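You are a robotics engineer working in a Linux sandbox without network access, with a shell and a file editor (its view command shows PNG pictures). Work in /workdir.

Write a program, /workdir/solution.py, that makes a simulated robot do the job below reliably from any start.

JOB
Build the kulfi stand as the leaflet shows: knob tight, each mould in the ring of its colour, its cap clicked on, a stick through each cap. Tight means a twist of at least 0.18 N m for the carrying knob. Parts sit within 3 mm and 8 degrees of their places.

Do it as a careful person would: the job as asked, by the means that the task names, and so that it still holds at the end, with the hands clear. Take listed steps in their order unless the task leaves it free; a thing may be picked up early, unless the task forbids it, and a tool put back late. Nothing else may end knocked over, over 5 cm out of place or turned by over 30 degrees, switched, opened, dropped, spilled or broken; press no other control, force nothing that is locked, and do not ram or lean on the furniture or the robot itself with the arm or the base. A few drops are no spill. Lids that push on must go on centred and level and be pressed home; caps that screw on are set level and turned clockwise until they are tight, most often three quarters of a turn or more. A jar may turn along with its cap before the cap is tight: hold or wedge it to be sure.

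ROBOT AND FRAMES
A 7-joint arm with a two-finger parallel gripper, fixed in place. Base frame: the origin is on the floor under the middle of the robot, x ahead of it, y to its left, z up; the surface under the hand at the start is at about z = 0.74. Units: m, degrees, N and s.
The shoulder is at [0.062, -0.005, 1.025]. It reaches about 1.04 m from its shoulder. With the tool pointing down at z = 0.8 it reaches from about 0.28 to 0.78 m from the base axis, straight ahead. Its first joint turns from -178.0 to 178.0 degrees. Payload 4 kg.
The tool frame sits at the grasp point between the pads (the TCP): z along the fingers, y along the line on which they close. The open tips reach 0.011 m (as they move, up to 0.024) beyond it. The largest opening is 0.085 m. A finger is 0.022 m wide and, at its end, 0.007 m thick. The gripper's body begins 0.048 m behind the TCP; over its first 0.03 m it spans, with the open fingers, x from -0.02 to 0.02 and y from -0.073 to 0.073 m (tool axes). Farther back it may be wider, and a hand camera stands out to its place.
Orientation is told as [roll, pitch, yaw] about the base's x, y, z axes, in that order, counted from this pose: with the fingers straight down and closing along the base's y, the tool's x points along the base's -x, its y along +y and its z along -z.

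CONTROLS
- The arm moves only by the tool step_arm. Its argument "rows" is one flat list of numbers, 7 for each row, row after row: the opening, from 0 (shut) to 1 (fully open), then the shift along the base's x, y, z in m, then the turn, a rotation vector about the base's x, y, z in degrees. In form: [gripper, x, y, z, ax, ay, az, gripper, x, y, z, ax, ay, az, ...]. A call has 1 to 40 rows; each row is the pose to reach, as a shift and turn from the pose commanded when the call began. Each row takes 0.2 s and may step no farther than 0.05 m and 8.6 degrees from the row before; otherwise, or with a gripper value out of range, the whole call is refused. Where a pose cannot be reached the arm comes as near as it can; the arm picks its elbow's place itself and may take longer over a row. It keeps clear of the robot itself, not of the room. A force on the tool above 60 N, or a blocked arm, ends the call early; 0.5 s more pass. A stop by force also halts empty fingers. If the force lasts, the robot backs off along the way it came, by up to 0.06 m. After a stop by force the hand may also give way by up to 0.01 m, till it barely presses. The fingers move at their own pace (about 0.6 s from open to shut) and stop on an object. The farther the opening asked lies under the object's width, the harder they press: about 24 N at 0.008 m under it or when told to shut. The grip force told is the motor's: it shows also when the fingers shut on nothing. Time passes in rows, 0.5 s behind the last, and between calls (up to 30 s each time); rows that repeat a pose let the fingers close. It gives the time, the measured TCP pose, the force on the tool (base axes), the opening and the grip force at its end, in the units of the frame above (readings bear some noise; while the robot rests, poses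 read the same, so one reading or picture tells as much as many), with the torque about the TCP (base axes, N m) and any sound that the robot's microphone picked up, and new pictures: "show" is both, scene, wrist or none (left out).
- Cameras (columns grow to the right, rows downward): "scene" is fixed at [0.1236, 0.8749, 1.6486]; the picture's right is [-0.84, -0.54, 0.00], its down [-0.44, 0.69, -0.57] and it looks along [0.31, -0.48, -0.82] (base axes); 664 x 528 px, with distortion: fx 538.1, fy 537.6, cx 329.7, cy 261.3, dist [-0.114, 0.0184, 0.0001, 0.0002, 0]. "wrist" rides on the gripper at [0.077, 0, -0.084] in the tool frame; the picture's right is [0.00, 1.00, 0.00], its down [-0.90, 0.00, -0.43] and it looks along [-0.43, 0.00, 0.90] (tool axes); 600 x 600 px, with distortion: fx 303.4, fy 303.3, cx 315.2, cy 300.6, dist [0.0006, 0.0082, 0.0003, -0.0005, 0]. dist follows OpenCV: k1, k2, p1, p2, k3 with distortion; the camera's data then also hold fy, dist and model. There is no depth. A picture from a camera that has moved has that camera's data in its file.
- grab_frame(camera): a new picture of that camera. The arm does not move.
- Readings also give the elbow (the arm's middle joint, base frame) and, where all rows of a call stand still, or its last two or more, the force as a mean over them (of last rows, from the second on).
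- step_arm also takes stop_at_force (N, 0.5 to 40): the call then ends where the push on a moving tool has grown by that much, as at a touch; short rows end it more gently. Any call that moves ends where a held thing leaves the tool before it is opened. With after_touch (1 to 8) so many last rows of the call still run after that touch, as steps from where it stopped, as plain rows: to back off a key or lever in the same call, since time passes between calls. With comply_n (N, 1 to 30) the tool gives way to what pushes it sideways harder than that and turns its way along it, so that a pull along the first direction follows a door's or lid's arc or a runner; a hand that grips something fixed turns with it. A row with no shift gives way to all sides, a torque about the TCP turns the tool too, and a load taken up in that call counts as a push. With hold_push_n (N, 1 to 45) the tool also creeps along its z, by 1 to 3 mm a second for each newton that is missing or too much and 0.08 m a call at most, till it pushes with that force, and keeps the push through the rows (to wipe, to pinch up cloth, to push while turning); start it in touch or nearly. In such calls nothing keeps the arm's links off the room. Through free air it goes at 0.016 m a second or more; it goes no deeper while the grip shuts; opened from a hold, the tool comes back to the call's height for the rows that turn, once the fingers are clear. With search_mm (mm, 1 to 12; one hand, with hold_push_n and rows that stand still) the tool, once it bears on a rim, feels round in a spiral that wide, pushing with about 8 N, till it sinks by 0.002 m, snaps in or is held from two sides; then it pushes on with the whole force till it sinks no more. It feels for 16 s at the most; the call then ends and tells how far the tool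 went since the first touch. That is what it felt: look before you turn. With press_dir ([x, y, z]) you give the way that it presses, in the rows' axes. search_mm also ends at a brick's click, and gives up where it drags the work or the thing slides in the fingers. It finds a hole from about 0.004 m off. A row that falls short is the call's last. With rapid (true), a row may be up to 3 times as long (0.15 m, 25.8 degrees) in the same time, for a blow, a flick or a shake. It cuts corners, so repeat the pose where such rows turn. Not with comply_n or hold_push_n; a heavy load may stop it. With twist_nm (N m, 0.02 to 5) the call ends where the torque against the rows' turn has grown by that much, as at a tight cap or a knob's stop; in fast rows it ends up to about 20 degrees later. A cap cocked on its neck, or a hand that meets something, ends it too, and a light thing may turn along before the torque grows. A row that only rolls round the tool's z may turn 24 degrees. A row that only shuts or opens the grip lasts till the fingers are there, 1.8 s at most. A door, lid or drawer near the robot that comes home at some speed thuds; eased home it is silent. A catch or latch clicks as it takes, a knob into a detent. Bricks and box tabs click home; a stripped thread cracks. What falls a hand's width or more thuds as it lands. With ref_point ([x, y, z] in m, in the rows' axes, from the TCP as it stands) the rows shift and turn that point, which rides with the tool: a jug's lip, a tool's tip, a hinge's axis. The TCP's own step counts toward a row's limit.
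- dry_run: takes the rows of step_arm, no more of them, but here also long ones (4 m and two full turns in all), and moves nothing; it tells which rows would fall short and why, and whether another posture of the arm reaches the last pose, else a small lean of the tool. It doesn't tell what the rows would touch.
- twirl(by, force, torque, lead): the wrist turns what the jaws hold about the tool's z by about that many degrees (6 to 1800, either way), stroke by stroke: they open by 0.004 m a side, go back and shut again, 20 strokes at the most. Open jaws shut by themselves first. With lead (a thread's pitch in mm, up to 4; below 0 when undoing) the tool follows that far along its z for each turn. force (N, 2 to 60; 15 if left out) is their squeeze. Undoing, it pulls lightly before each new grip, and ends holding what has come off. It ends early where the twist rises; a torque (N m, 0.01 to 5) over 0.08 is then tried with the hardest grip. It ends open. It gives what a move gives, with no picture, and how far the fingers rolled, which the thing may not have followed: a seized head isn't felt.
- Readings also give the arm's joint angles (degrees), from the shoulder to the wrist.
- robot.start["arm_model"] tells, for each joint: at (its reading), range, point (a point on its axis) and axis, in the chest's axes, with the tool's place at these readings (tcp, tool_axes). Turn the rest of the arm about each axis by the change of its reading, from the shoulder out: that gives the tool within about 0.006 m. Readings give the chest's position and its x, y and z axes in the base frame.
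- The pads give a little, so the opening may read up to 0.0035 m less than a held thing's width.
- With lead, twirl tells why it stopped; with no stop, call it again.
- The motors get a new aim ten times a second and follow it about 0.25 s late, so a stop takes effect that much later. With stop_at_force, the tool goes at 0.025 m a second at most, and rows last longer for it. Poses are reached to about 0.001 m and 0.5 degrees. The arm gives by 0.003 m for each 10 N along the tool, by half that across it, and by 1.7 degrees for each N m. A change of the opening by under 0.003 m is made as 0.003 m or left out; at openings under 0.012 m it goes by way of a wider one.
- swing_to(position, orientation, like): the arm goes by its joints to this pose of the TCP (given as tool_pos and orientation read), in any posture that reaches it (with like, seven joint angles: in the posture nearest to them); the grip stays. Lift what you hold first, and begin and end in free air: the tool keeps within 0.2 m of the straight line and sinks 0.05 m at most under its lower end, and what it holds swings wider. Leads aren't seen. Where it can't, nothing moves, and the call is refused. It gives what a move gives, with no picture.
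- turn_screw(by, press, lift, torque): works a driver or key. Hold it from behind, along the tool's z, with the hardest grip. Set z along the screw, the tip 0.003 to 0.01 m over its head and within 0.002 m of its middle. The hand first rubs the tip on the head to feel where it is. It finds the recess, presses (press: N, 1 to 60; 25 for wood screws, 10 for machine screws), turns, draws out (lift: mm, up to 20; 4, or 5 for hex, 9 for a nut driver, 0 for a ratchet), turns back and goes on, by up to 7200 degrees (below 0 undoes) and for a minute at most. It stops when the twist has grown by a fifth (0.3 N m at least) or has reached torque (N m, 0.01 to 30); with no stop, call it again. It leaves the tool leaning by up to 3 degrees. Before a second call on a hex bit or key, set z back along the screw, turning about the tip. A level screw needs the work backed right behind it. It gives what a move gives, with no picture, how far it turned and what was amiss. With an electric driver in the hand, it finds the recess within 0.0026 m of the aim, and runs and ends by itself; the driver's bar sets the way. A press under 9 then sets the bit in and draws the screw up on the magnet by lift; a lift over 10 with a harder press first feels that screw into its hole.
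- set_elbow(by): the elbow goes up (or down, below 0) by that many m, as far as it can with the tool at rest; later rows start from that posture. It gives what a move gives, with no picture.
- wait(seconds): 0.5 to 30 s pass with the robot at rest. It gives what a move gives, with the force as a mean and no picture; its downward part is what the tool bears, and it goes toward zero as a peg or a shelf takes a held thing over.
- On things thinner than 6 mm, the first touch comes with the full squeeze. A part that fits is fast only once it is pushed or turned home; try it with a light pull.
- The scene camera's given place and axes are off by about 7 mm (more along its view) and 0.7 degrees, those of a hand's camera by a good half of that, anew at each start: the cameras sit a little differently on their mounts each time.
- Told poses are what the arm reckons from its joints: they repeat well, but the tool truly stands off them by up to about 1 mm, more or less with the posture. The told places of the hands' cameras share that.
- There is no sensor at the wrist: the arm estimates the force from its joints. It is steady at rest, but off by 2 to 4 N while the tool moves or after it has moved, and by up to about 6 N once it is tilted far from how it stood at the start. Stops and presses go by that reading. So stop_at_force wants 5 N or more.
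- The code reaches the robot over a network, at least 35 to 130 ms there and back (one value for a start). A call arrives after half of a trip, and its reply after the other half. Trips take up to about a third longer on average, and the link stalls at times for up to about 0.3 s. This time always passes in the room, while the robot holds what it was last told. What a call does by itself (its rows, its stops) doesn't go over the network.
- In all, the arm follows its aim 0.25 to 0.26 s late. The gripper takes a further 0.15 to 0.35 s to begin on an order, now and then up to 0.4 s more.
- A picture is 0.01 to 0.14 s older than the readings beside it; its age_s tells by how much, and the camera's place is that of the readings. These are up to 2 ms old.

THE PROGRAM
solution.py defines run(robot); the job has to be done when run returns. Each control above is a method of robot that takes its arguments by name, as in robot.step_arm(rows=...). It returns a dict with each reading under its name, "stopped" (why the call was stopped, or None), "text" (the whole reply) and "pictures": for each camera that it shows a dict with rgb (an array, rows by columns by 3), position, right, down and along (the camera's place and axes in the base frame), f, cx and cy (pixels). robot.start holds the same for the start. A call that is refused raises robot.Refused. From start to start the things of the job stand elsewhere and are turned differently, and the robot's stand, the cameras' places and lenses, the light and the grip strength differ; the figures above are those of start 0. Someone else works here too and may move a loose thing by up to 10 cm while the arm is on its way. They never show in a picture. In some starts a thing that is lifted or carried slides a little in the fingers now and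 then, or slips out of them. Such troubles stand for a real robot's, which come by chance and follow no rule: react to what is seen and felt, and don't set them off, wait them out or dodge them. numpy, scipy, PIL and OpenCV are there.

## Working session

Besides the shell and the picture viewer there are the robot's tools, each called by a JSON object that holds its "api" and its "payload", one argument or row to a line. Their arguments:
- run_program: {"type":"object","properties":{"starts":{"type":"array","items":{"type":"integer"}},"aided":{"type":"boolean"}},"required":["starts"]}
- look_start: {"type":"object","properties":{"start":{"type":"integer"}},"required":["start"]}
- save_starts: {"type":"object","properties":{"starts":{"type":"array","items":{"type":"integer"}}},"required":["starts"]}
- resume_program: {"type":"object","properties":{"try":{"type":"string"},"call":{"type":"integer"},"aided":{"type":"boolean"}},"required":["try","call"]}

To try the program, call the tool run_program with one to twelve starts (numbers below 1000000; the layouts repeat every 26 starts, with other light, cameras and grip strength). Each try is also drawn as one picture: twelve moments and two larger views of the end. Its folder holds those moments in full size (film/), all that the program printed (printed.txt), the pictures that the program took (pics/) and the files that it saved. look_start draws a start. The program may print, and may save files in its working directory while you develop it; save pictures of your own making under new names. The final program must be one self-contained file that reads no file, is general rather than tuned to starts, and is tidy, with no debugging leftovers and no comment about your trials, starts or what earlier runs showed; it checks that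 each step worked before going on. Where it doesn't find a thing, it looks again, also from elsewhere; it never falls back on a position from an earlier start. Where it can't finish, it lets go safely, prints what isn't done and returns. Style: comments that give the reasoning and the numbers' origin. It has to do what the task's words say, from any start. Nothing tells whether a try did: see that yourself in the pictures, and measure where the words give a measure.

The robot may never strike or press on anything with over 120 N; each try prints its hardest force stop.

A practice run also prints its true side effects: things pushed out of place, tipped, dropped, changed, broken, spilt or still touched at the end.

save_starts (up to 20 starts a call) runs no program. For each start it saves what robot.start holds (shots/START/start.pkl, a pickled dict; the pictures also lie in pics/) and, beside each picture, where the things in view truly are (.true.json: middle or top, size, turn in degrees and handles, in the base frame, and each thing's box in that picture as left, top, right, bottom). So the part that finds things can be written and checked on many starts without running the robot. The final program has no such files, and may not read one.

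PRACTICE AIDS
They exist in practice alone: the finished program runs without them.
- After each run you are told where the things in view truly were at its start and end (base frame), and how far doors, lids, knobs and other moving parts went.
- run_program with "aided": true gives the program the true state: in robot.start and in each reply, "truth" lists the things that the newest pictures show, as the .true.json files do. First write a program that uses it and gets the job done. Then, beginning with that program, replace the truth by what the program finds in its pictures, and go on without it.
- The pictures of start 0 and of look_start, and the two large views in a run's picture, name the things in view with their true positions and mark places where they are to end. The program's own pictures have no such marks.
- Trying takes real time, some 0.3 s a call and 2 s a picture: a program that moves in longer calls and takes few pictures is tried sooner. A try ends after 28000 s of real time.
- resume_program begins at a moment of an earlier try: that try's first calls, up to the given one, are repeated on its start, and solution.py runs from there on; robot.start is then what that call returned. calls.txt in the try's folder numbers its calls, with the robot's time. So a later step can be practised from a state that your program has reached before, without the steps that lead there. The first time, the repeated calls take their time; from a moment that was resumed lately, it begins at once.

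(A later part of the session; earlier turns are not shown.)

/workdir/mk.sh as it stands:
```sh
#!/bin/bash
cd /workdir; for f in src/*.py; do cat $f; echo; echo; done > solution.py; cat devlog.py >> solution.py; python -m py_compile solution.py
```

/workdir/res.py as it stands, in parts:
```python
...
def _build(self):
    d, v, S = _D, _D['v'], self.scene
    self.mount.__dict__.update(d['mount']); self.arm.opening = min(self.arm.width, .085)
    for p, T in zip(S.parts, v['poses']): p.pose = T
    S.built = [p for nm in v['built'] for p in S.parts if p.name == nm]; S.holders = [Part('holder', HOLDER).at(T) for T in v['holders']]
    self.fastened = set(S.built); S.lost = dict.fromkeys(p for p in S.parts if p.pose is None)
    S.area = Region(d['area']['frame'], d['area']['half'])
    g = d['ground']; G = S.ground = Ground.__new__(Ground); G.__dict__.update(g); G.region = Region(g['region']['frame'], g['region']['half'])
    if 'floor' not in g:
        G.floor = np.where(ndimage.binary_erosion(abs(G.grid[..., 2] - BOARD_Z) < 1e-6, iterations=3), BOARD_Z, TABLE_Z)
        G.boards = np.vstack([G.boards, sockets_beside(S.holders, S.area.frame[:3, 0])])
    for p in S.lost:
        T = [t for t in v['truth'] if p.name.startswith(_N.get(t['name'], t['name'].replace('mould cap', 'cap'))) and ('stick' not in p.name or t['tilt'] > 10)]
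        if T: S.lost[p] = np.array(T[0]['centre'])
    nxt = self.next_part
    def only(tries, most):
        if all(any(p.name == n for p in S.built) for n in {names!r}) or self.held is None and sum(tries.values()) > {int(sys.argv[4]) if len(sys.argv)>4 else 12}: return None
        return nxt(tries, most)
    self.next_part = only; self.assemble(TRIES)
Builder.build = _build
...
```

```bash
cd /workdir && export OMP_NUM_THREADS=1 OPENBLAS_NUM_THREADS=1 && sed 's/self.next_part = only; self.assemble(TRIES)/self.next_part = only; self.inspect(); log("text", "built", [p.name for p in S.parts if p not in S.built]); self.assemble(TRIES)/' res.py > res2.py && python res2.py 028_start109 527 "green cap,stick for the green cap,stick for the blue cap,stick for the red cap,stick for the yellow cap" 20 && python -m py_compile solution.py && sed -n 292,318p runs/028_start109/log.txt | cut -c1-200
```

```text
resume at call 527
1220.2    held pic 88 [0. 0. 0. 0. 0. 0.] sup 0.06/0.06 seen 0.2 
1220.2    stand pic 88 [ 0.2  0.1  0.6  0.   0.  -0.1] sup 0.55/0.55 seen 14.8 
1220.2    carrier pic 88 [0.1 0.8 0.1 1.1 0.  0. ] sup 0.34/0.40 seen 2.6 
1226.3    call 515 stopped in row 21: FORCE
1226.3    lowered -5.0 [-0.43 -0.12 37.45] F [ 0.9 -0.7 -1.1]
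1228.1    call 516 stopped in row 5: FORCE
1228.1    lowered -5.0 [ 2.77  2.08 34.85] F [ 0.  -1.4 -0.8]
1230.7    held pic 89 [0. 0. 0. 0. 0. 0.] sup 0.14/0.14 seen 0.2 
1230.7    stand pic 89 [ 0.1 -0.1  0.3  0.   0.   0. ] sup 0.56/0.56 seen 6.7 
1230.7    carrier pic 89 [ 0.5  0.5 -0.   0.1  0.5  0. ] sup 0.50/0.37 seen 0.7 
1236.8    call 519 stopped in row 22: FORCE
1236.8    lowered -5.0 [ 0.37  0.32 30.96] F [-0.3 -1.1 -1.2]
1238.7    call 520 stopped in row 6: FORCE
1238.7    lowered -5.0 [ 3.17  2.32 23.36] F [1.3 0.1 0.3]
1241.7    held pic 90 [0. 0. 0. 0. 0. 0.] sup 0.11/0.11 seen 0.2 
1241.7    stand pic 90 [ 0.1 -0.2  0.5  0.   0.  -0. ] sup 0.53/0.53 seen 6.8 
1241.7    carrier pic 90 [ 0.   0.1 -0.  -0.   0.1  0. ] sup 0.45/0.35 seen 0.8 
1250.2    lowered -5.0 [-0.54 -0.78 -4.42] F [ 0.9 -0.4  0.8]
1255.5    stand pic 91 [-0.   0.2  0.7  0.   0.  -0.1] sup 0.68/0.68 seen 5.2 
1255.5    placed pic 91 [ 0.7  0.7  1.3  6.3 -5.   0. ] sup 0.86/0.22 seen 0.5  2.0
1255.5 == stick for the blue cap final cost 1.1 slant 4 w 5/19 tcp [ -1.   0. 134.] call 527
1266.3    close pic 92 [ 8.4  5.1 -0.   3.5  5.4  0. ] sup 0.53/0.30 seen 0.5  0.0
1266.3    SETBACK something has been moved F [ 0.5 -0.9  1.7]
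1266.3    around stick for the blue cap F [ 0.5 -0.9  1.7]
1280.5 find stick for the blue cap [0.41 0.79 0.99 3.47] [ 556. -592.  741.]  pic 96
1280.5    grounded stick for the blue cap 2.06 F [-1.5 -0.7  0.9]
1280.5 == stick for the blue cap final cost inf  call 539
```

{"api": "resume_program", "payload": {
  "try": "028_start109",
  "call": 527
}}

```text
start 109: the program ran to its end; ended at 1700 s after 214 calls; force stops 0; side effects: none; picture: runs/030_start109/film.png
truly, at the start (base frame, m): kulfi stand middle [0.491, -0.477, 0.806], turned -135.0 degrees; drip dish middle [0.683, -0.374, 0.759], turned -135.0 degrees; holder plate middle [0.626, -0.169, 0.767], turned -137.0 degrees; spacer tube middle [0.287, -0.58, 0.771], turned 16.0 degrees; red mould middle [0.341, -0.741, 0.786], turned -135.0 degrees; bamboo stick middle [0.309, -0.511, 0.812], turned -135.0 degrees; yellow mould middle [0.366, -0.462, 0.758], turned 170.0 degrees; bamboo stick middle [0.284, -0.536, 0.812], turned -135.0 degrees; green mould middle [0.397, -0.775, 0.776], turned -13.0 degrees; bamboo stick middle [0.26, -0.561, 0.812], turned -135.0 degrees; blue mould middle [0.41, -0.651, 0.786], turned -83.0 degrees; bamboo stick middle [0.235, -0.585, 0.812], turned -135.0 degrees; carrying knob middle [0.06, -0.728, 0.756], turned 162.0 degrees; red mould cap middle [0.38, -0.582, 0.76], turned -135.0 degrees; yellow mould cap middle [0.196, -0.761, 0.758], turned -151.0 degrees; green mould cap middle [0.283, -0.668, 0.76], turned 140.0 degrees
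truly, at the end (base frame, m): kulfi stand middle [0.492, -0.478, 0.806], turned -136.0 degrees; drip dish middle [0.492, -0.478, 0.759], turned -136.0 degrees; holder plate middle [0.492, -0.478, 0.807], turned -135.0 degrees; spacer tube middle [0.492, -0.478, 0.838], turned -47.0 degrees; red mould middle [0.491, -0.427, 0.79], turned -124.0 degrees; bamboo stick middle [0.488, -0.533, 0.822], turned -152.0 degrees; yellow mould middle [0.44, -0.478, 0.79], turned 102.0 degrees; bamboo stick middle [0.44, -0.478, 0.82], turned -110.0 degrees; green mould middle [0.492, -0.528, 0.792], turned 20.0 degrees; blue mould middle [0.543, -0.479, 0.79], turned -28.0 degrees; bamboo stick middle [0.491, -0.427, 0.82], turned -175.0 degrees; carrying knob middle [0.492, -0.478, 0.876], turned -144.0 degrees; red mould cap middle [0.491, -0.427, 0.827], turned -124.0 degrees; yellow mould cap middle [0.44, -0.478, 0.827], turned -136.0 degrees; green mould cap middle [0.488, -0.532, 0.829], turned 108.0 degrees; blue mould cap middle [0.543, -0.479, 0.827], turned -175.0 degrees
Not done: stick for the blue cap.
```

```bash
cd /workdir && cut -c1-190 runs/030_start109/log.txt | head -90
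```

```text
1272.0    stand pic 4 [-0.2  0.1 -0.5  0.   0.  -0.1] sup 0.54/0.53 seen 30.6 
1272.0    carrier pic 4 [  0.5  -0.2   0.8  10.1 -15.8   0. ] sup 0.53/0.26 seen 4.8 
1272.0    carrier pic 4 [ 0.2 -0.6 -0.4 -0.7 -0.3  0. ] sup 0.44/0.44 seen 5.1 
1272.0    carrier pic 4 [-0.4 -0.1 -0.5 -0.   0.   0. ] sup 0.51/0.51 seen 5.8 
1272.0    carrier pic 4 [-0.4  0.2 -0.3 -0.3  0.   0. ] sup 0.49/0.50 seen 5.8 
1272.0    placed pic 4 [-0.2  0.4 -0.5  1.1 -0.5  0. ] sup 0.73/0.81 seen 1.7  0.7
1272.0    z 266.3 F [-1.8 -1.4  1.3] T [ 0.46 -0.09  0.11] w 84.6 built ['stick for the blue cap', 'stick for the green cap', 'stick for the yellow cap', 'stick for the red cap']
1272.0 == stick for the green cap final cost 0.8 slant 4 w 5/19 tcp [ -1.   0. 121.] call 11
1289.4    close pic 5 [-0.5  0.3 -0.   0.2  0.4  0. ] sup 0.82/0.83 seen 0.4  0.95
1291.8    close pic 6 [-0.4 -0.6  0.4 -0.4  0.3  0. ] sup 0.82/0.80 seen 0.8  0.92
1294.8    at grasp [ 0.81  0.2  -0.72] F [1.  0.3 1.5]
1296.2    closed 5.5 26.9 F [ 1.3 -0.1  1.4]
1301.6    call 19 stopped in row 10: FORCE
1301.6    lowered -5.0 [0.68 0.27 1.54] F [ 0.2 -0.8  1.8]
1305.5    stand pic 7 [-0.  -0.4  0.   0.   0.   0.2] sup 0.72/0.72 seen 4.8 
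1305.5    placed pic 7 [ 0.3 -0.3  0.  -0.2 -0.3  0. ] sup 0.84/0.81 seen 0.4  0.4
1305.5 == stick for the blue cap final cost 1.1 slant 4 w 5/19 tcp [ -1.   0. 134.] call 22
1316.0    close pic 8 [ 0.7  0.5 -0.   0.   0.3  0. ] sup 0.28/0.46 seen 0.4  0.0
1316.0    SETBACK something has been moved F [ 0.4 -0.4  0.9]
1316.0    around stick for the blue cap F [ 0.4 -0.4  0.9]
1329.5 find stick for the blue cap [0.41 0.77 0.99 3.5 ] [ 556. -593.  740.]  pic 12
1329.5    grounded stick for the blue cap 3.07 F [-1.9 -1.6  2. ]
1329.5 == stick for the blue cap final cost inf  call 35
1342.7    close pic 13 [-0.6  1.8 -0.8  0.   0.  -0.1] sup 0.81/0.80 seen 1.0  0.98
1345.0    close pic 14 [-0.1  0.2 -0.3  0.   0.   0.1] sup 0.81/0.81 seen 1.9  0.94
1347.8    call 40 stopped in row 7: FORCE
1347.8    at grasp [ 0.3  -1.01  0.55] F [-0.3 -0.5  2.2]
1350.1    call 41 stopped in row 7: the held thing left the tool
1350.1    z 26.9 F [ 0.7 -1.3  2.6] T [ 0.29  0.31 -0.11] w 2.0 drawn [-18.27  -8.13   0.  ] [0. 0. 0.]
1351.0    SETBACK there was no way to grip the stick for the blue cap F [-0.6 -0.8  1.1]
1351.0    around stick for the blue cap F [-0.6 -0.8  1.1]
1366.6 find stick for the blue cap [0.43 0.76 1.   4.  ] [ 555. -591.  740.]  pic 18
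1366.6    grounded stick for the blue cap 2.57 F [-0.8 -0.6  1.4]
1366.6 == stick for the blue cap final cost inf  call 53
1377.4    close pic 19 [-0.7  0.5 -0.3  0.   0.   0.1] sup 0.87/0.88 seen 1.0  0.98
1379.5    close pic 20 [-0.1  0.2  0.1  0.   0.   0. ] sup 0.87/0.87 seen 1.8  0.95
1381.5    at grasp [ 0.6  -0.85  0.18] F [-0.5 -0.3  3.3]
1384.1    z 27.2 F [1.2 0.1 7.3] T [ 0.46  0.21 -0.07] w 0.0 drawn [-17.32 -10.     0.  ] [1.92 0.4  3.54]
1385.9    call 61 stopped in row 2: the held thing left the tool
1385.9    SETBACK there was no way to grip the stick for the blue cap F [ 0.5 -0.3 -0.2]
1385.9    around stick for the blue cap F [ 0.5 -0.3 -0.2]
1400.6 find stick for the blue cap [0.41 0.76 0.99 4.  ] [ 554. -591.  740.]  pic 24
1400.6    grounded stick for the blue cap 2.37 F [-2.4 -1.4  2.2]
1400.6 == stick for the blue cap final cost inf  call 71
1414.3    close pic 25 [ 0.7  0.2  0.   0.   0.  -0.7] sup 0.77/0.77 seen 0.4  0.94
1416.5    close pic 26 [-0.   0.  -0.   0.   0.   0.1] sup 0.79/0.79 seen 0.5  0.94
1418.7    at grasp [ 0.84 -0.65 -0.29] F [0.7 0.2 4.8]
1420.2    z 26.7 F [-1.  -2.5  6.1] T [ 0.33  0.19 -0.19] w 2.3 drawn [-6.69  7.43  0.  ] [-1.01 -2.33  4.14]
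1422.2    SETBACK there was no way to grip the stick for the blue cap F [-0.1 -2.3  1. ]
1422.2    around stick for the blue cap F [-0.1 -2.3  1. ]
1437.8 find stick for the blue cap [0.45 0.79 1.   4.  ] [ 551. -588.  741.]  pic 30
1437.8    grounded stick for the blue cap 1.78 F [-1.1 -2.2  1. ]
1437.8 == stick for the yellow cap final cost 0.4 slant 0 w 5/19 tcp [  0.   0. 120.] call 89
1447.9    close pic 31 [ 0.3 -0.  -0.   0.   0.2  0. ] sup 0.83/0.85 seen 0.7  0.98
1450.2    close pic 32 [ 0.   0.1  0.3 -0.   0.1  0. ] sup 0.88/0.88 seen 1.5  0.99
1453.1    at grasp [ 0.16  0.08 -0.48] F [ 1.  -1.3  1.8]
1454.5    closed 5.5 26.0 F [ 1.  -1.3  2. ]
1461.7    held pic 33 [0. 0. 0. 0. 0. 0.] sup 0.91/0.91 seen 0.6 
1461.7    stand pic 33 [-0.2  0.3  0.3  0.   0.   0. ] sup 0.63/0.63 seen 6.3 
1461.7    carrier pic 33 [-0.4  0.2  0.  -0.1  0.3  0. ] sup 0.77/0.70 seen 0.9 
1471.1    call 101 stopped in row 39: FORCE
1471.1    lowered -9.0 [ 0.61 -0.44  1.82] F [ 1.5 -0.8  1.6]
1475.5    stand pic 34 [ 0.1  0.  -0.3  0.   0.   0.1] sup 0.65/0.65 seen 6.0 
1475.5    placed pic 34 [-0.2 -0.3  0.   0.  -0.4  0. ] sup 0.84/0.84 seen 0.4  0.2
1475.5 == stick for the red cap final cost 0.4 slant 0 w 5/19 tcp [  0.   0. 120.] call 104
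1482.1    close pic 35 [-0.2 -0.1  0.   0.1  0.2  0. ] sup 0.88/0.89 seen 0.7  0.98
1484.2    close pic 36 [0.  0.1 0.4 0.  0.  0. ] sup 0.89/0.88 seen 1.4  0.99
1487.2    at grasp [-0.66  0.02 -0.  ] F [ 0.6 -2.   1.4]
1488.5    closed 5.5 26.7 F [ 0.5 -1.9  1.4]
1498.0    held pic 37 [0. 0. 0. 0. 0. 0.] sup 0.83/0.83 seen 0.6 
1498.0    stand pic 37 [ 0.1 -0.1 -0.1  0.   0.   0. ] sup 0.61/0.61 seen 6.7 
1498.0    carrier pic 37 [ 0.3 -0.2  0.  -0.1 -0.1  0. ] sup 0.60/0.63 seen 1.1 
1507.4    call 116 stopped in row 39: FORCE
1507.4    lowered -9.0 [-0.28  0.03  0.76] F [ 0.6 -0.2  1.9]
1511.2    stand pic 38 [ 0.1 -0.2  0.   0.   0.  -0.2] sup 0.66/0.65 seen 6.3 
1511.2    placed pic 38 [-0.3  0.2  0.  -0.6 -0.1  0. ] sup 0.87/0.87 seen 0.4  0.5
1511.2 == stick for the blue cap final cost inf  call 119
1511.2    SETBACK there was no way to grip the stick for the blue cap F [ 1.1 -0.4  0.1]
1511.2    around stick for the blue cap F [ 1.1 -0.4  0.1]
1524.8 find stick for the blue cap [0.45 0.8  1.   4.  ] [ 551. -588.  741.]  pic 42
1524.8    grounded stick for the blue cap 1.67 F [-2.3 -2.3  1.8]
1524.8 == stick for the blue cap final cost inf  call 128
1538.2    close pic 43 [ 0.6 -0.5  0.   0.   0.  -0. ] sup 0.79/0.77 seen 0.4  0.94
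1540.3    close pic 44 [ 0.2 -0.   0.5  0.   0.  -0.1] sup 0.71/0.74 seen 0.6  0.96
1543.6    at grasp [-0.03  0.07 -1.19] F [-2.  -0.7  3.7]
1545.7    call 135 stopped in row 5: the held thing left the tool
1545.7    z 27.5 F [-1.5 -2.8  2.1] T [ 0.52 -0.11  0.03] w 2.0 drawn [-1.05  9.95  0.  ] [0. 0. 0.]
1546.7    SETBACK there was no way to grip the stick for the blue cap F [-1.6 -0.9 -0.1]
1546.7    around stick for the blue cap F [-1.6 -0.9 -0.1]
1564.3 find stick for the blue cap [0.5  0.81 1.   4.  ] [ 551. -589.  740.]  pic 48
```

View /workdir/runs/030_start109/film.png

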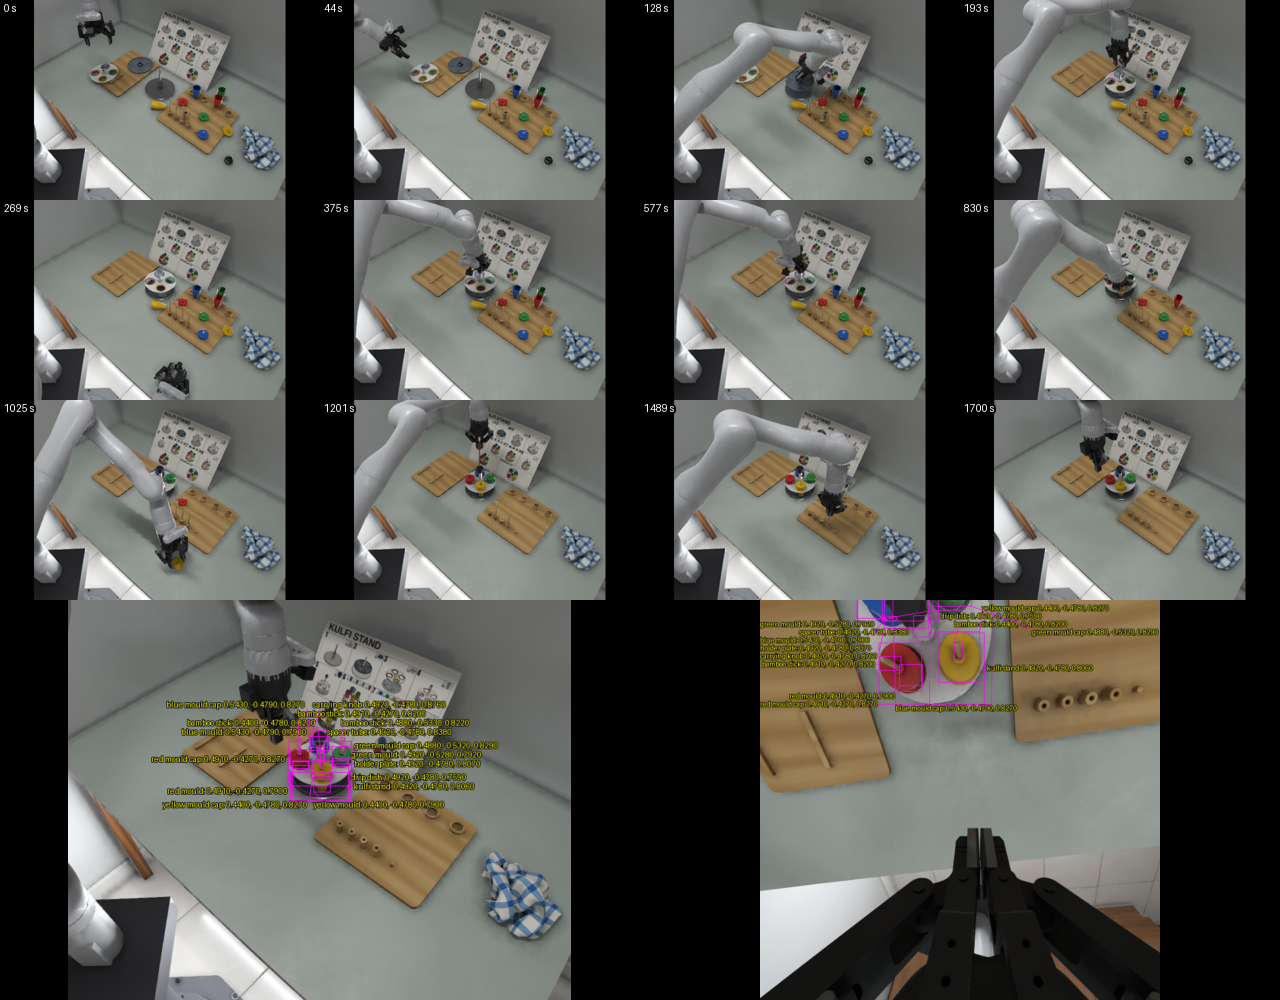

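```bash
cd /workdir && export OMP_NUM_THREADS=1 OPENBLAS_NUM_THREADS=1 && cat rv.py && python rv.py 030_start109 11 14 17 20 && cat src/70_plan.py
```

```text
from dev import *
from t2 import overlay
class Run:
    def __init__(s,name):
        s.dir=sorted(glob.glob(f'/workdir/runs/{name}' if '_' in name else f'/workdir/runs/*_start{name}'))[-1]; s.d=d=pickle.load(open(s.dir+'/dev.pkl','rb')); s.m=Mount(); s.m.__dict__.update(d['mount']); s.K=Kinematics(d['start']); s.V={}
    def meta(s,n): return [v for v in s.d['views'] if v['n']==n][0]
    def view(s,n):
        if n not in s.V:
            v=s.meta(n); s.V[n]=View(v|dict(rgb=cv2.imread(sorted(glob.glob(s.dir+'/pics/*_wrist.png'),key=lambda f:int(f.split('/')[-1].split('_')[0]))[n-1-max(w['n'] for w in s.d['views'] if w['n']<1000)])[...,::-1]),s.m,v['width'])
        return s.V[n]
    def scene(s,n):
        v=s.meta(n); S=Scene()
        for p,T in zip(S.parts,v['poses']): p.pose=T
        S.built=[p for nm in v['built'] for p in S.parts if p.name==nm]; S.holders=[Part('holder',HOLDER).at(T) for T in v['holders']]
        g=s.d['ground']
        if g: G=Ground.__new__(Ground); G.__dict__.update(g); G.region=Region(g['region']['frame'],g['region']['half']); S.ground=G
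        S.area=Region(s.d['area']['frame'],s.d['area']['half']); S.by={p.name:p for p in S.parts}; return S
    def draw(s,n,size=600,centre=None,half=None,kinds=None,dots=True):
        v=s.view(n); by={p.name:p for p in parts_of_the_job()}; sn=[x for x in s.d['snaps'] if x[1]==n and (kinds is None or x[0] in kinds)]
        if half is None: c,h=np.array([300,300.]),300
        else:
            c3=apply(sn[-1][3],by[sn[-1][2]].shape.middle if centre is None else np.array(centre)*MM); c=v.project(c3); h=half*MM*v.focal[0]/norm(c3-v.eye)
        k=size/2/h; M=np.array([[k,0,size/2-k*c[0]],[0,k,size/2-k*c[1]]]); im=cv2.warpAffine(v.rgb[...,::-1].copy(),M,(size,size),flags=cv2.INTER_CUBIC)
        im=cv2.convertScaleAbs(im,alpha=235/max(np.percentile(im,97),30))
        for j,(kind,_,name,T) in enumerate(sn if dots else []):
            p,a=by[name].shape.edges(apply(inverse(T),v.eye))
            for q in v.project(apply(T,p))*k+M[:,2]:
                if np.isfinite(q).all() and abs(q).max()<9999: cv2.circle(im,(int(q[0]*16),int(q[1]*16)),16,(255,0,255) if kind=='held' else (0,255,0),-1,cv2.LINE_AA,4)
        cv2.putText(im,str(n),(5,20),0,.6,(0,255,255),2); return im
if __name__=='__main__':
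    R=Run(sys.argv[1]); ns=sys.argv[2:]; mont([R.draw(int(n),600 if len(ns)<3 else 480) for n in ns],'v/a.png',min(3,len(ns)))
# ---------------------------------------------------------------- choosing grasps and ways

# Where the pads may bear, in mm: from and to what height, how far to the side of the axis, the width there,
# and the height that they have to stay above to clear the part itself and its neighbours in the stand.
Zone = collections.namedtuple("Zone", "low high side width limit")
ZONES = {DISH: [Zone(5, 18, 12, 28, 6.9)], PLATE: [Zone(5, 18.8, 3, 25.6, 6.3)], SPACER: [Zone(1, 42, 3, 17.6, 14)],
         KNOB: [Zone(17, 29, 3, 33, -40)],
         MOULD: [Zone(44, 71, 3, 41, 54), Zone(44, 71, 3, 41, 60), Zone(44, 53, 3, 41, 0), Zone(6, 18, 3, 32, -20)],
         CAP: [Zone(1, 11, 3, 47.6, -40), Zone(12, 19, 3, 14.6, 12.8)],
         STICK: [Zone(85, 124, 2, 5.4, 96), Zone(85, 124, 2, 5.4, 109), Zone(50, 75, 2, 5.4, 0), Zone(72, 97, 2, 5.4, 0)]}
SLANTS = sorted({sign * slant for sign in (1, -1) for slant in (0, 4, 8, 12, 16, *np.arange(22.5, 181, 7.5))})
LEAST_ROOM = 1 * MM
MOST_LEAN = 69  # of the tool; beyond that the gripper's plug meets the table before the fingers do
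AWKWARD = 6.0  # the cost of a move from which on a new grip is worth its while; an easy one costs 1 to 3
HOPELESS = 14.0  # the cost from which on the part is first drawn to a place with more room
HOVER = 8 * MM  # how far above its first gate a part is lined up
REST_RISE = 30 * MM  # how far a part comes straight down on to the table
LET_GO = 8 * MM  # how much wider than a part the fingers open to leave it
SHUT = 2 * MM  # the opening at which the fingertips serve as one

# tool is the tool's pose in the part's frame; start and goal are the part's poses.
Move = collections.namedtuple("Move", "cost tool width opening start goal", defaults=[None] * 5)
NO_MOVE = Move(np.inf)


@functools.cache
def pad_places(zone, slant):
    """For a tool slanted against the part's axis: places of the TCP in the part's xz plane, the length of the
    pads' bearing (mm) at each, and the pad's points from the TCP."""
    across, back = (values.ravel() for values in np.meshgrid(np.arange(-10.5, 11), np.arange(0.0, 37)))
    inside = np.hypot(np.maximum(np.abs(across) - 7.5, 0), np.maximum(3 - back, 0)) <= 3.2  # rounded corners
    across, back, tip = across[inside], back[inside], fingertip(zone.width * MM) / MM
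    axes = tool_axes(0, slant)
    pad = np.c_[across, 0 * across, tip - back] @ axes.T
    worth = (1 - 0.4 * (across / 11) ** 2) * np.exp(-((back - 10) / 25) ** 2)  # best a little behind the tip
    places = np.array([(side, 0, height) for side in np.arange(-12, 13)
                       for height in np.arange(zone.low - 12, zone.high + 12, 0.5)]) - tip * axes[:, 2]
    places = places[places[:, 2] + pad[:, 2].min() >= zone.limit]
    bearing = np.array([np.clip(np.minimum(height - zone.low, zone.high - height), 0, 1)
                        * np.maximum(1 - np.abs(side) / zone.side, 0) @ worth / zone.side
                        for side, _, height in ((place + pad).T for place in places)])
    return places[bearing > 3] * MM, bearing[bearing > 3], pad * MM


def grasps(part):
    """Ways to hold the part where it lies; the pads close across its axis, on a line that is about level.

    For each (zone, slant, pad place, spin): the poses that the part may count as having, with their costs.
    """
    found = collections.defaultdict(list)
    floor = max(apply(part.pose, part.shape.surface)[:, 2].min(), TABLE_Z - MM)
    spins = range(0, 360, 90 if part.shape is DISH else 15)
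    for start, zone, spin, slant in itertools.product(same_poses(part), ZONES[part.shape], spins, SLANTS):
        frame = start @ pose(axes=turn(Z, spin))
        up = frame[2, :3]
        if abs(up[1]) > 0.45 or angle_between(tool_axes(0, slant)[:, 2], -up) > MOST_LEAN:
            continue
        places, bearing, pad = pad_places(zone, slant)
        lowest = frame[2, 3] + places @ up + (pad @ up).min() - abs(up[1]) * (zone.width / 2 + 10) * MM
        cost = abs(slant) / 45 + 2 * abs(up[1])
        if part.shape is STICK:  # the camera would see its tip from the side, which tells little, or behind its other end
            cost += 2 * (slant < -25) + 4 * (25 < slant < 42)
        # As deep as the floor allows, and less deep, for where something low is in the way.
        for usable in (bearing * (lowest > floor + lift * MM) for lift in (1.3, 4, 11.3, 30)):
            if usable.any():
                starts = found[zone, slant, usable.argmax(), spin * part.shape.keyed]
                if not starts or starts[-1][1] is not frame and starts[-1][1] is not start:
                    starts.append((cost + 8 / usable.max(), start if part.shape.keyed else frame))
    return found


def same_poses(part):
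    """A round part's pose with its y axis level. If its ends are alike, any that is not below may be its top."""
    if part.shape.keyed:
        return [part.pose]
    axes = [part.pose[:3, 2]]
    if part.shape in (STICK, SPACER):
        axes = [axis for axis in (axes[0], -axes[0]) if axis[2] > -0.5]
    sides = [unit(cross(Z, axis)) if abs(axis[2]) < 0.999 else unit(cross(axis, X)) for axis in axes]
    return [pose(part.middle - part.shape.height / 2 * axis, np.array([cross(side, axis), side, axis]).T)
            for axis, side in zip(axes, sides)]


def cost_of(option):
    return option[0]


def cheapest(options, surcharge, limit):
    """Of sorted (cost, pose) options, the one that costs least with its surcharge, which is slow to work out."""
    best = np.inf, None
    for cost, frame in options:
        if cost >= min(limit, best[0]):
            break
        best = min(best, (cost + surcharge(frame), frame), key=cost_of)
    return best


class Planner:
    def __init__(self, scene, kin):
        self.scene, self.kin = scene, kin
        self.misses = np.zeros((0, 3))  # where the fingertips were meant to be in grips that failed

    def note_attempt(self, tool, opening):
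        """It counts as a miss until its success is noted."""
        self.misses = np.vstack([self.misses, apply(tool, hand_at(opening).tips)])

    def note_success(self):
        self.misses = self.misses[:-2]

    def doubt(self, tool, opening):
        """What it costs that a grip is like one that failed, which tells of something there that is not known."""
        return 2 * np.exp(-(norm(apply(tool, hand_at(opening).tips)[:, None] - self.misses) / (12 * MM)) ** 2).sum()

    def strain(self, tool, rise, leeway=0):
        """What it costs the arm to work at a pose and that far straight above it; infinite if it cannot."""
        lean = angle_between(tool[:3, 2], -Z)
        margin = -99 if lean > MOST_LEAN + leeway else min(self.kin.margin(tool), self.kin.margin(shifted(tool, rise * Z)))
        if margin < -leeway:
            return np.inf
        return max(12 - margin, 0) / 25 + (self.kin.joints(tool)[6] / 160) ** 4 + lean / 150

    @staticmethod
    def crowding(room, tool, widths, rise, leeway=0):
        """What it costs that things are near the hand there, and on its way straight down."""
        least = min(room.of_hand(tool, width) for width in widths) + leeway
        for height in np.arange(15 * MM, rise, 15 * MM):
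            if least >= LEAST_ROOM:
                least = min(least, room.of_hand(shifted(tool, height * Z), max(widths)) + leeway)
        return np.inf if least < LEAST_ROOM else 6 * MM / least - 6 * MM / FAR

    def best_move(self, part, goals, rise, suits=lambda zone, slant: True):
        """The cheapest way to take the part to one of the goals, which are (cost, pose), coming down by rise."""
        at_start, at_goal = Room(self.scene, [part], part), Room(self.scene, [part])
        options, best = [], NO_MOVE
        for (zone, slant, place, spin), starts in grasps(part).items():
            tool = pose(axes=turn(Z, spin)) @ pose(pad_places(zone, slant)[0][place], tool_axes(0, slant))
            picks = sorted(((cost + self.strain(start @ tool, 45 * MM), start) for cost, start in starts), key=cost_of)
            if suits(zone, slant) and np.isfinite(picks[0][0]):
                places = sorted(((cost + self.strain(goal @ tool, rise), goal) for cost, goal in goals), key=cost_of)
                options.append((picks[0][0] + places[0][0], tool, zone.width * MM, picks, places))

        def picking(start):
            return min((self.crowding(at_start, start @ tool, (width + 2 * MM, opening), 60 * MM) + cost
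                        + self.doubt(start @ tool, opening), opening)
                       for cost, opening in ((0, width + 14 * MM), (0.4, width + 6 * MM)))

        def placing(goal):
            return self.crowding(at_goal, goal @ tool, (width, width + LET_GO), rise)

        for least, tool, width, picks, places in sorted(options, key=cost_of):
            if least < best.cost:
                place_cost, goal = cheapest(places, placing, best.cost - picks[0][0])
                pick_cost, start = cheapest(picks, lambda start: picking(start)[0], min(best.cost, 99) - place_cost)
                if pick_cost + place_cost < best.cost:
                    best = Move(pick_cost + place_cost, tool, width, picking(start)[1], start, goal)
        return best

    def best_goal(self, held, width, goals, rise):
        """The cheapest of the goals for a part as it is held, or None. The leeway is for a grip a little off its plan."""
        room, tool = Room(self.scene), inverse(held.pose)

        def placing(goal):
            return self.crowding(room, shifted(goal @ tool, 2 * MM * Z), (width, width + LET_GO), rise, 1 * MM)

        places = sorted(((cost + self.strain(goal @ tool, rise, 3), goal) for cost, goal in goals), key=cost_of)
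        return cheapest(places, placing, 99)[1]

    def seats(self, part):
        seats = [(0, seat_of(part) @ pose(axes=turn(Z, spin))) for spin in range(0, 360, 90 if part.shape.keyed else 10)]
        if part.shape is PLATE:  # as the leaflet shows it: the blue and green rings at the back
            seats = [(1.5 * (seat[:3, 0] @ self.scene.area.frame[:3, 0] < 0.707), seat) for _, seat in seats]
        return seats

    def rests(self, part):
        """Places on free table, for a new grip. What is laid down points to the side, so that both its ends can be reached."""
        ground, shape = self.scene.ground, part.shape
        free = ground.bare & ~ground.under(self.scene.others(part))
        space = (ndimage.distance_transform_edt(np.pad(free, 1))[1:-1, 1:-1] * CELL - shape.bound).ravel()
        spots = ground.grid.reshape(-1, 3)
        merit = (np.minimum(space, 0.10) - 0.4 * np.abs(norm(spots[:, :2] - self.kin.shoulder[:2]) - 0.52)
                 - 0.06 * norm(spots - part.middle) - (space < 20 * MM))
        ways, rests = [] if shape is STICK else [(0, 0, 0, range(0, 180, 20))], []
        if shape is CAP:
            # The hand cannot turn it right over, and on its edge it does not stay. But let go with a tilt of under
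            # 67 degrees, where its middle is over its rim, it tips upright; a few mm of lift make room for the camera.
            ways += [(*way, range(0, 360, 15)) for way in ((2, 30, 1), (3, 45, 1), (4, 57, 5), (6, 57, 15), (15, 180, 0))]
        elif shape is STICK or part.tilt > 60 and not shape.keyed:  # a mould lies on its taper
            ways.append((4, 77.6 if shape is MOULD else 90, 0, (-120, -105, -90, -75, 75, 90, 105, 120)))
        for cost, tilt, lift, spins in ways:
            axes = turn(Y, tilt)
            lie = pose(np.r_[-(axes @ shape.middle)[:2], lift * MM - (shape.surface @ axes[2]).min()], axes)
            rests += [(cost + 10 * (merit.max() - merit[index]),
                       pose(spots[index], turn(Z, self.kin.azimuth(spots[index]) + spin)) @ lie @ pose(axes=turn(Z, roll)))
                      for index in strongest(spots, merit, 4, 0.1) for spin in spins for roll in (0, 180)]
        return rests

    def to_seat(self, part):
        def suits(zone, slant):  # the knob is turned, and a cap is pressed home by its top, in the grip that sets it on
            if part.shape in (KNOB, CAP):
                return abs(slant) < 25 and zone.low > 10
            return part.shape is not STICK or zone.limit > 0

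        return self.best_move(part, self.seats(part), part.gates[0] + HOVER, suits)

    def next_move(self, part):
        """The move to the part's seat or, if there is no good one, to a rest; and whether it is the former."""
        direct = self.to_seat(part)
        if direct.cost > AWKWARD and not stands_in_holder(part):
            move = self.best_move(part, self.rests(part), REST_RISE)
            onward = self.to_seat(part.at(move.goal)).cost if move.cost < np.inf and move.goal[2, 2] > 0.9 else 0
            if max(move.cost, onward) < direct.cost - 1:
                return move, False
        return direct, True

    def presses(self, part):
        """Poses, with their costs, in which the shut fingertips bear on the part; leaning, with an edge across its axis."""
        points, way = apply(part.pose, part.shape.surface), heading(part.pose[:3, 2])
        spots = [points[points[:, 2] > points[:, 2].max() - 1 * MM].mean(0)]
        if part.shape is STICK:
            spots = apply(part.pose, np.outer(np.linspace(0.1, 0.9, 5), STICK.height * Z)) + STICK.radius * Z
        for spot, spin, lean, roll, aside in itertools.product(spots, range(0, 360, 90), range(-45, 46, 15), (-12, 0, 12),
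                                                               (-4, 0, 4)):
            face = pose(spot, turn(Z, way) @ turn(X, roll) @ turn(Y, lean))
            edge = np.sign(lean) * (8 if spin % 180 else 10.5)
            tool = face @ pose([-edge * MM, aside * MM, fingertip(SHUT)], tool_axes(spin))
            yield self.strain(tool, 45 * MM) + abs(roll) / 12 + abs(aside) / 4 + self.doubt(tool, SHUT), tool

    def way_out(self, part):
        """For a part that is hemmed in: where to press on it, and the shift that gives it most room; or None."""
        room, points = Room(self.scene, [part]), apply(part.pose, part.shape.surface)
        walls = np.vstack([room.things, room.floor])
        room.things = walls[walls[:, 2] > points[:, 2].min() + 3 * MM]  # the boards too, for they would slide along
        walls = KDTree(room.things[:, :2])

        def space(shift):
            return np.minimum(walls.query((points + shift)[:, :2])[0], 3 * FAR)

        def merit(shift):  # nearer to the robot, the hand has more ways to lean
            return np.mean(space(shift)) + space(shift).min() - 0.1 * self.kin.radius(part.middle + shift)

        def free(shift):  # moved across its axis, a lying part rolls out from under the fingers
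            rolled = abs(shift @ cross(part.pose[:3, 2], Z))
            return rolled < 20 * MM and (space(shift) < 0.7 * CELL).mean() < (space(0) < 0.7 * CELL).mean() + 0.05

        def passes(tool, shift):
            return all(self.kin.margin(stage) > 0 and room.of_hand(stage, SHUT) > CELL
                       for stage in (shifted(tool, share * shift) for share in np.linspace(1, 0, 7)))

        def outlook(shift):
            return min(self.next_move(part.at(shifted(part.pose, shift)))[0].cost, 20) - 60 * merit(shift)

        shifts = [shift for way in range(0, 360, 6)
                  for shift in itertools.takewhile(free, np.outer(np.arange(0.01, 0.11, 0.01), towards(way)))]
        presses = [(cost + self.crowding(room, tool, [SHUT], 60 * MM, LEAST_ROOM - CELL), tool)
                   for cost, tool in self.presses(part) if cost < 99]
        presses = [tool for cost, tool in sorted(presses, key=cost_of)[:30] if cost < 99]
        ways = [way for index in strongest(np.array(shifts), np.array([merit(shift) for shift in shifts]), 10, 0.025)
                for way in itertools.islice(((tool, shifts[index]) for tool in presses if passes(tool, shifts[index])), 1)]
        return min(ways, key=lambda way: outlook(way[1]), default=None)

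    def route(self, start, end, room_at):
        """Up, round and down again, no higher than it takes to pass everything with room to spare.

        Returns the way up and the rest. From under the stand's plate, the way up begins with a step to the side.
        """
        def column(tool, height):
            rises = np.linspace(0, height - tool[2, 3], int((height - tool[2, 3]) / 0.02) + 2)[1:]
            return [tool] + [self.kin.drawn_in(shifted(tool, rise * Z)) for rise in rises]

        def passes(poses, need, leaving=False):
            return all(self.kin.margin(tool) > least_margin and room_at(tool, leaving) >= need for tool in poses)

        least_margin = min(-6, self.kin.margin(start) - 3, self.kin.margin(end) - 3)
        tight = [min(room - 1.5 * MM, LEAST_ROOM) for room in (room_at(start, True), room_at(end))]
        lowest = max(start[2, 3], end[2, 3])
        asides = ([shifted(start, 0.01 * step * towards(way)) for step in range(steps + 1)]
                  for steps in (0, 2, 4, 8) for way in range(0, 360, 45))
        aside = next((way for way in asides if passes(way + column(way[-1], lowest + 0.06), tight[0], True)), [start])
        for need, detour in ((18 * MM, False), (18 * MM, True), (8 * MM, False), (8 * MM, True)):
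            for height in np.arange(lowest, max(lowest, 1.1) + 0.05, 0.015):
                up, down = aside[:-1] + column(aside[-1], height), column(end, height)
                stops = [up[-1], down[-1]]
                if detour:  # in front of the boards, fingers down
                    stops[1:1] = [self.kin.from_polar([self.kin.azimuth(tool[:3, 3]), 0.45, height, 0, 0, 0, 0])
                                  for tool in stops]
                across = [tool for a, b in zip(stops, stops[1:]) for tool in self.kin.arc(a, b)]
                if (passes(across[::3], need) and passes(up[-1:] + across, need) and passes(across[:5], need, True)
                        and passes(up[1:], tight[0], True) and passes(down[1:], tight[1])):
                    return up, across + down[::-1]  # the corner's pose comes twice, or the arm's lag would cut it
        raise Setback("there is no free way for the hand")
```

View /workdir/v/a.png

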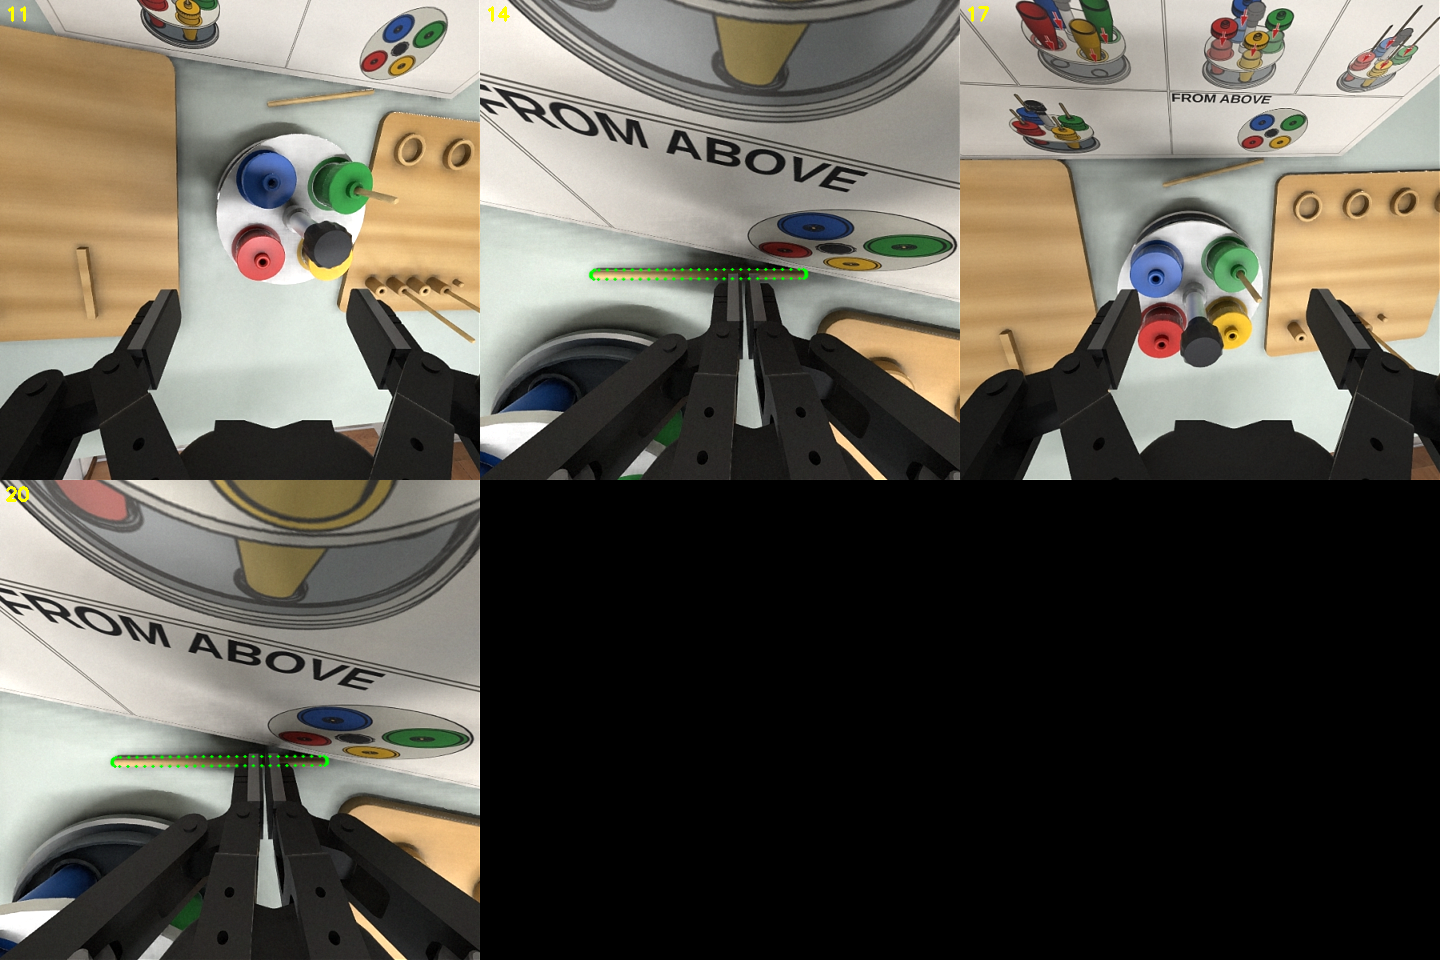

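```bash
cd /workdir && export OMP_NUM_THREADS=1 OPENBLAS_NUM_THREADS=1 && sed -i 's/self.fastened = set(S.built);/self.fastened = set(p for p in S.built if p.shape in (KNOB, CAP));/' res.py res2.py && python res2.py 028_start109 527 "green cap,stick for the green cap" 6 && python -m py_compile solution.py
```

```text
resume at call 527
```

{"api": "resume_program", "payload": {
  "try": "028_start109",
  "call": 527
}}

```text
start 109: the program ran to its end; ended at 1554 s after 152 calls; force stops 0; side effects: none; picture: runs/031_start109/film.png
truly, at the start (base frame, m): kulfi stand middle [0.491, -0.477, 0.806], turned -135.0 degrees; drip dish middle [0.683, -0.374, 0.759], turned -135.0 degrees; holder plate middle [0.626, -0.169, 0.767], turned -137.0 degrees; spacer tube middle [0.287, -0.58, 0.771], turned 16.0 degrees; red mould middle [0.341, -0.741, 0.786], turned -135.0 degrees; bamboo stick middle [0.309, -0.511, 0.812], turned -135.0 degrees; yellow mould middle [0.366, -0.462, 0.758], turned 170.0 degrees; bamboo stick middle [0.284, -0.536, 0.812], turned -135.0 degrees; green mould middle [0.397, -0.775, 0.776], turned -13.0 degrees; bamboo stick middle [0.26, -0.561, 0.812], turned -135.0 degrees; blue mould middle [0.41, -0.651, 0.786], turned -83.0 degrees; bamboo stick middle [0.235, -0.585, 0.812], turned -135.0 degrees; carrying knob middle [0.06, -0.728, 0.756], turned 162.0 degrees; red mould cap middle [0.38, -0.582, 0.76], turned -135.0 degrees; yellow mould cap middle [0.196, -0.761, 0.758], turned -151.0 degrees; green mould cap middle [0.283, -0.668, 0.76], turned 140.0 degrees
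truly, at the end (base frame, m): kulfi stand middle [0.492, -0.478, 0.806], turned -136.0 degrees; drip dish middle [0.492, -0.478, 0.759], turned -136.0 degrees; holder plate middle [0.492, -0.478, 0.807], turned -136.0 degrees; spacer tube middle [0.492, -0.478, 0.838], turned -47.0 degrees; red mould middle [0.492, -0.427, 0.79], turned -124.0 degrees; bamboo stick middle [0.492, -0.529, 0.82], turned -143.0 degrees; yellow mould middle [0.441, -0.478, 0.79], turned 102.0 degrees; bamboo stick middle [0.284, -0.536, 0.812], turned -135.0 degrees; green mould middle [0.492, -0.529, 0.79], turned 24.0 degrees; blue mould middle [0.543, -0.479, 0.79], turned -28.0 degrees; bamboo stick middle [0.235, -0.585, 0.812], turned -135.0 degrees; carrying knob middle [0.492, -0.478, 0.876], turned -145.0 degrees; red mould cap middle [0.492, -0.427, 0.827], turned -124.0 degrees; yellow mould cap middle [0.441, -0.478, 0.827], turned -136.0 degrees; green mould cap middle [0.492, -0.529, 0.827], turned 111.0 degrees; blue mould cap middle [0.543, -0.479, 0.827], turned -175.0 degrees
Not done: stick for the blue cap, stick for the green cap, stick for the yellow cap, stick for the red cap.
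```

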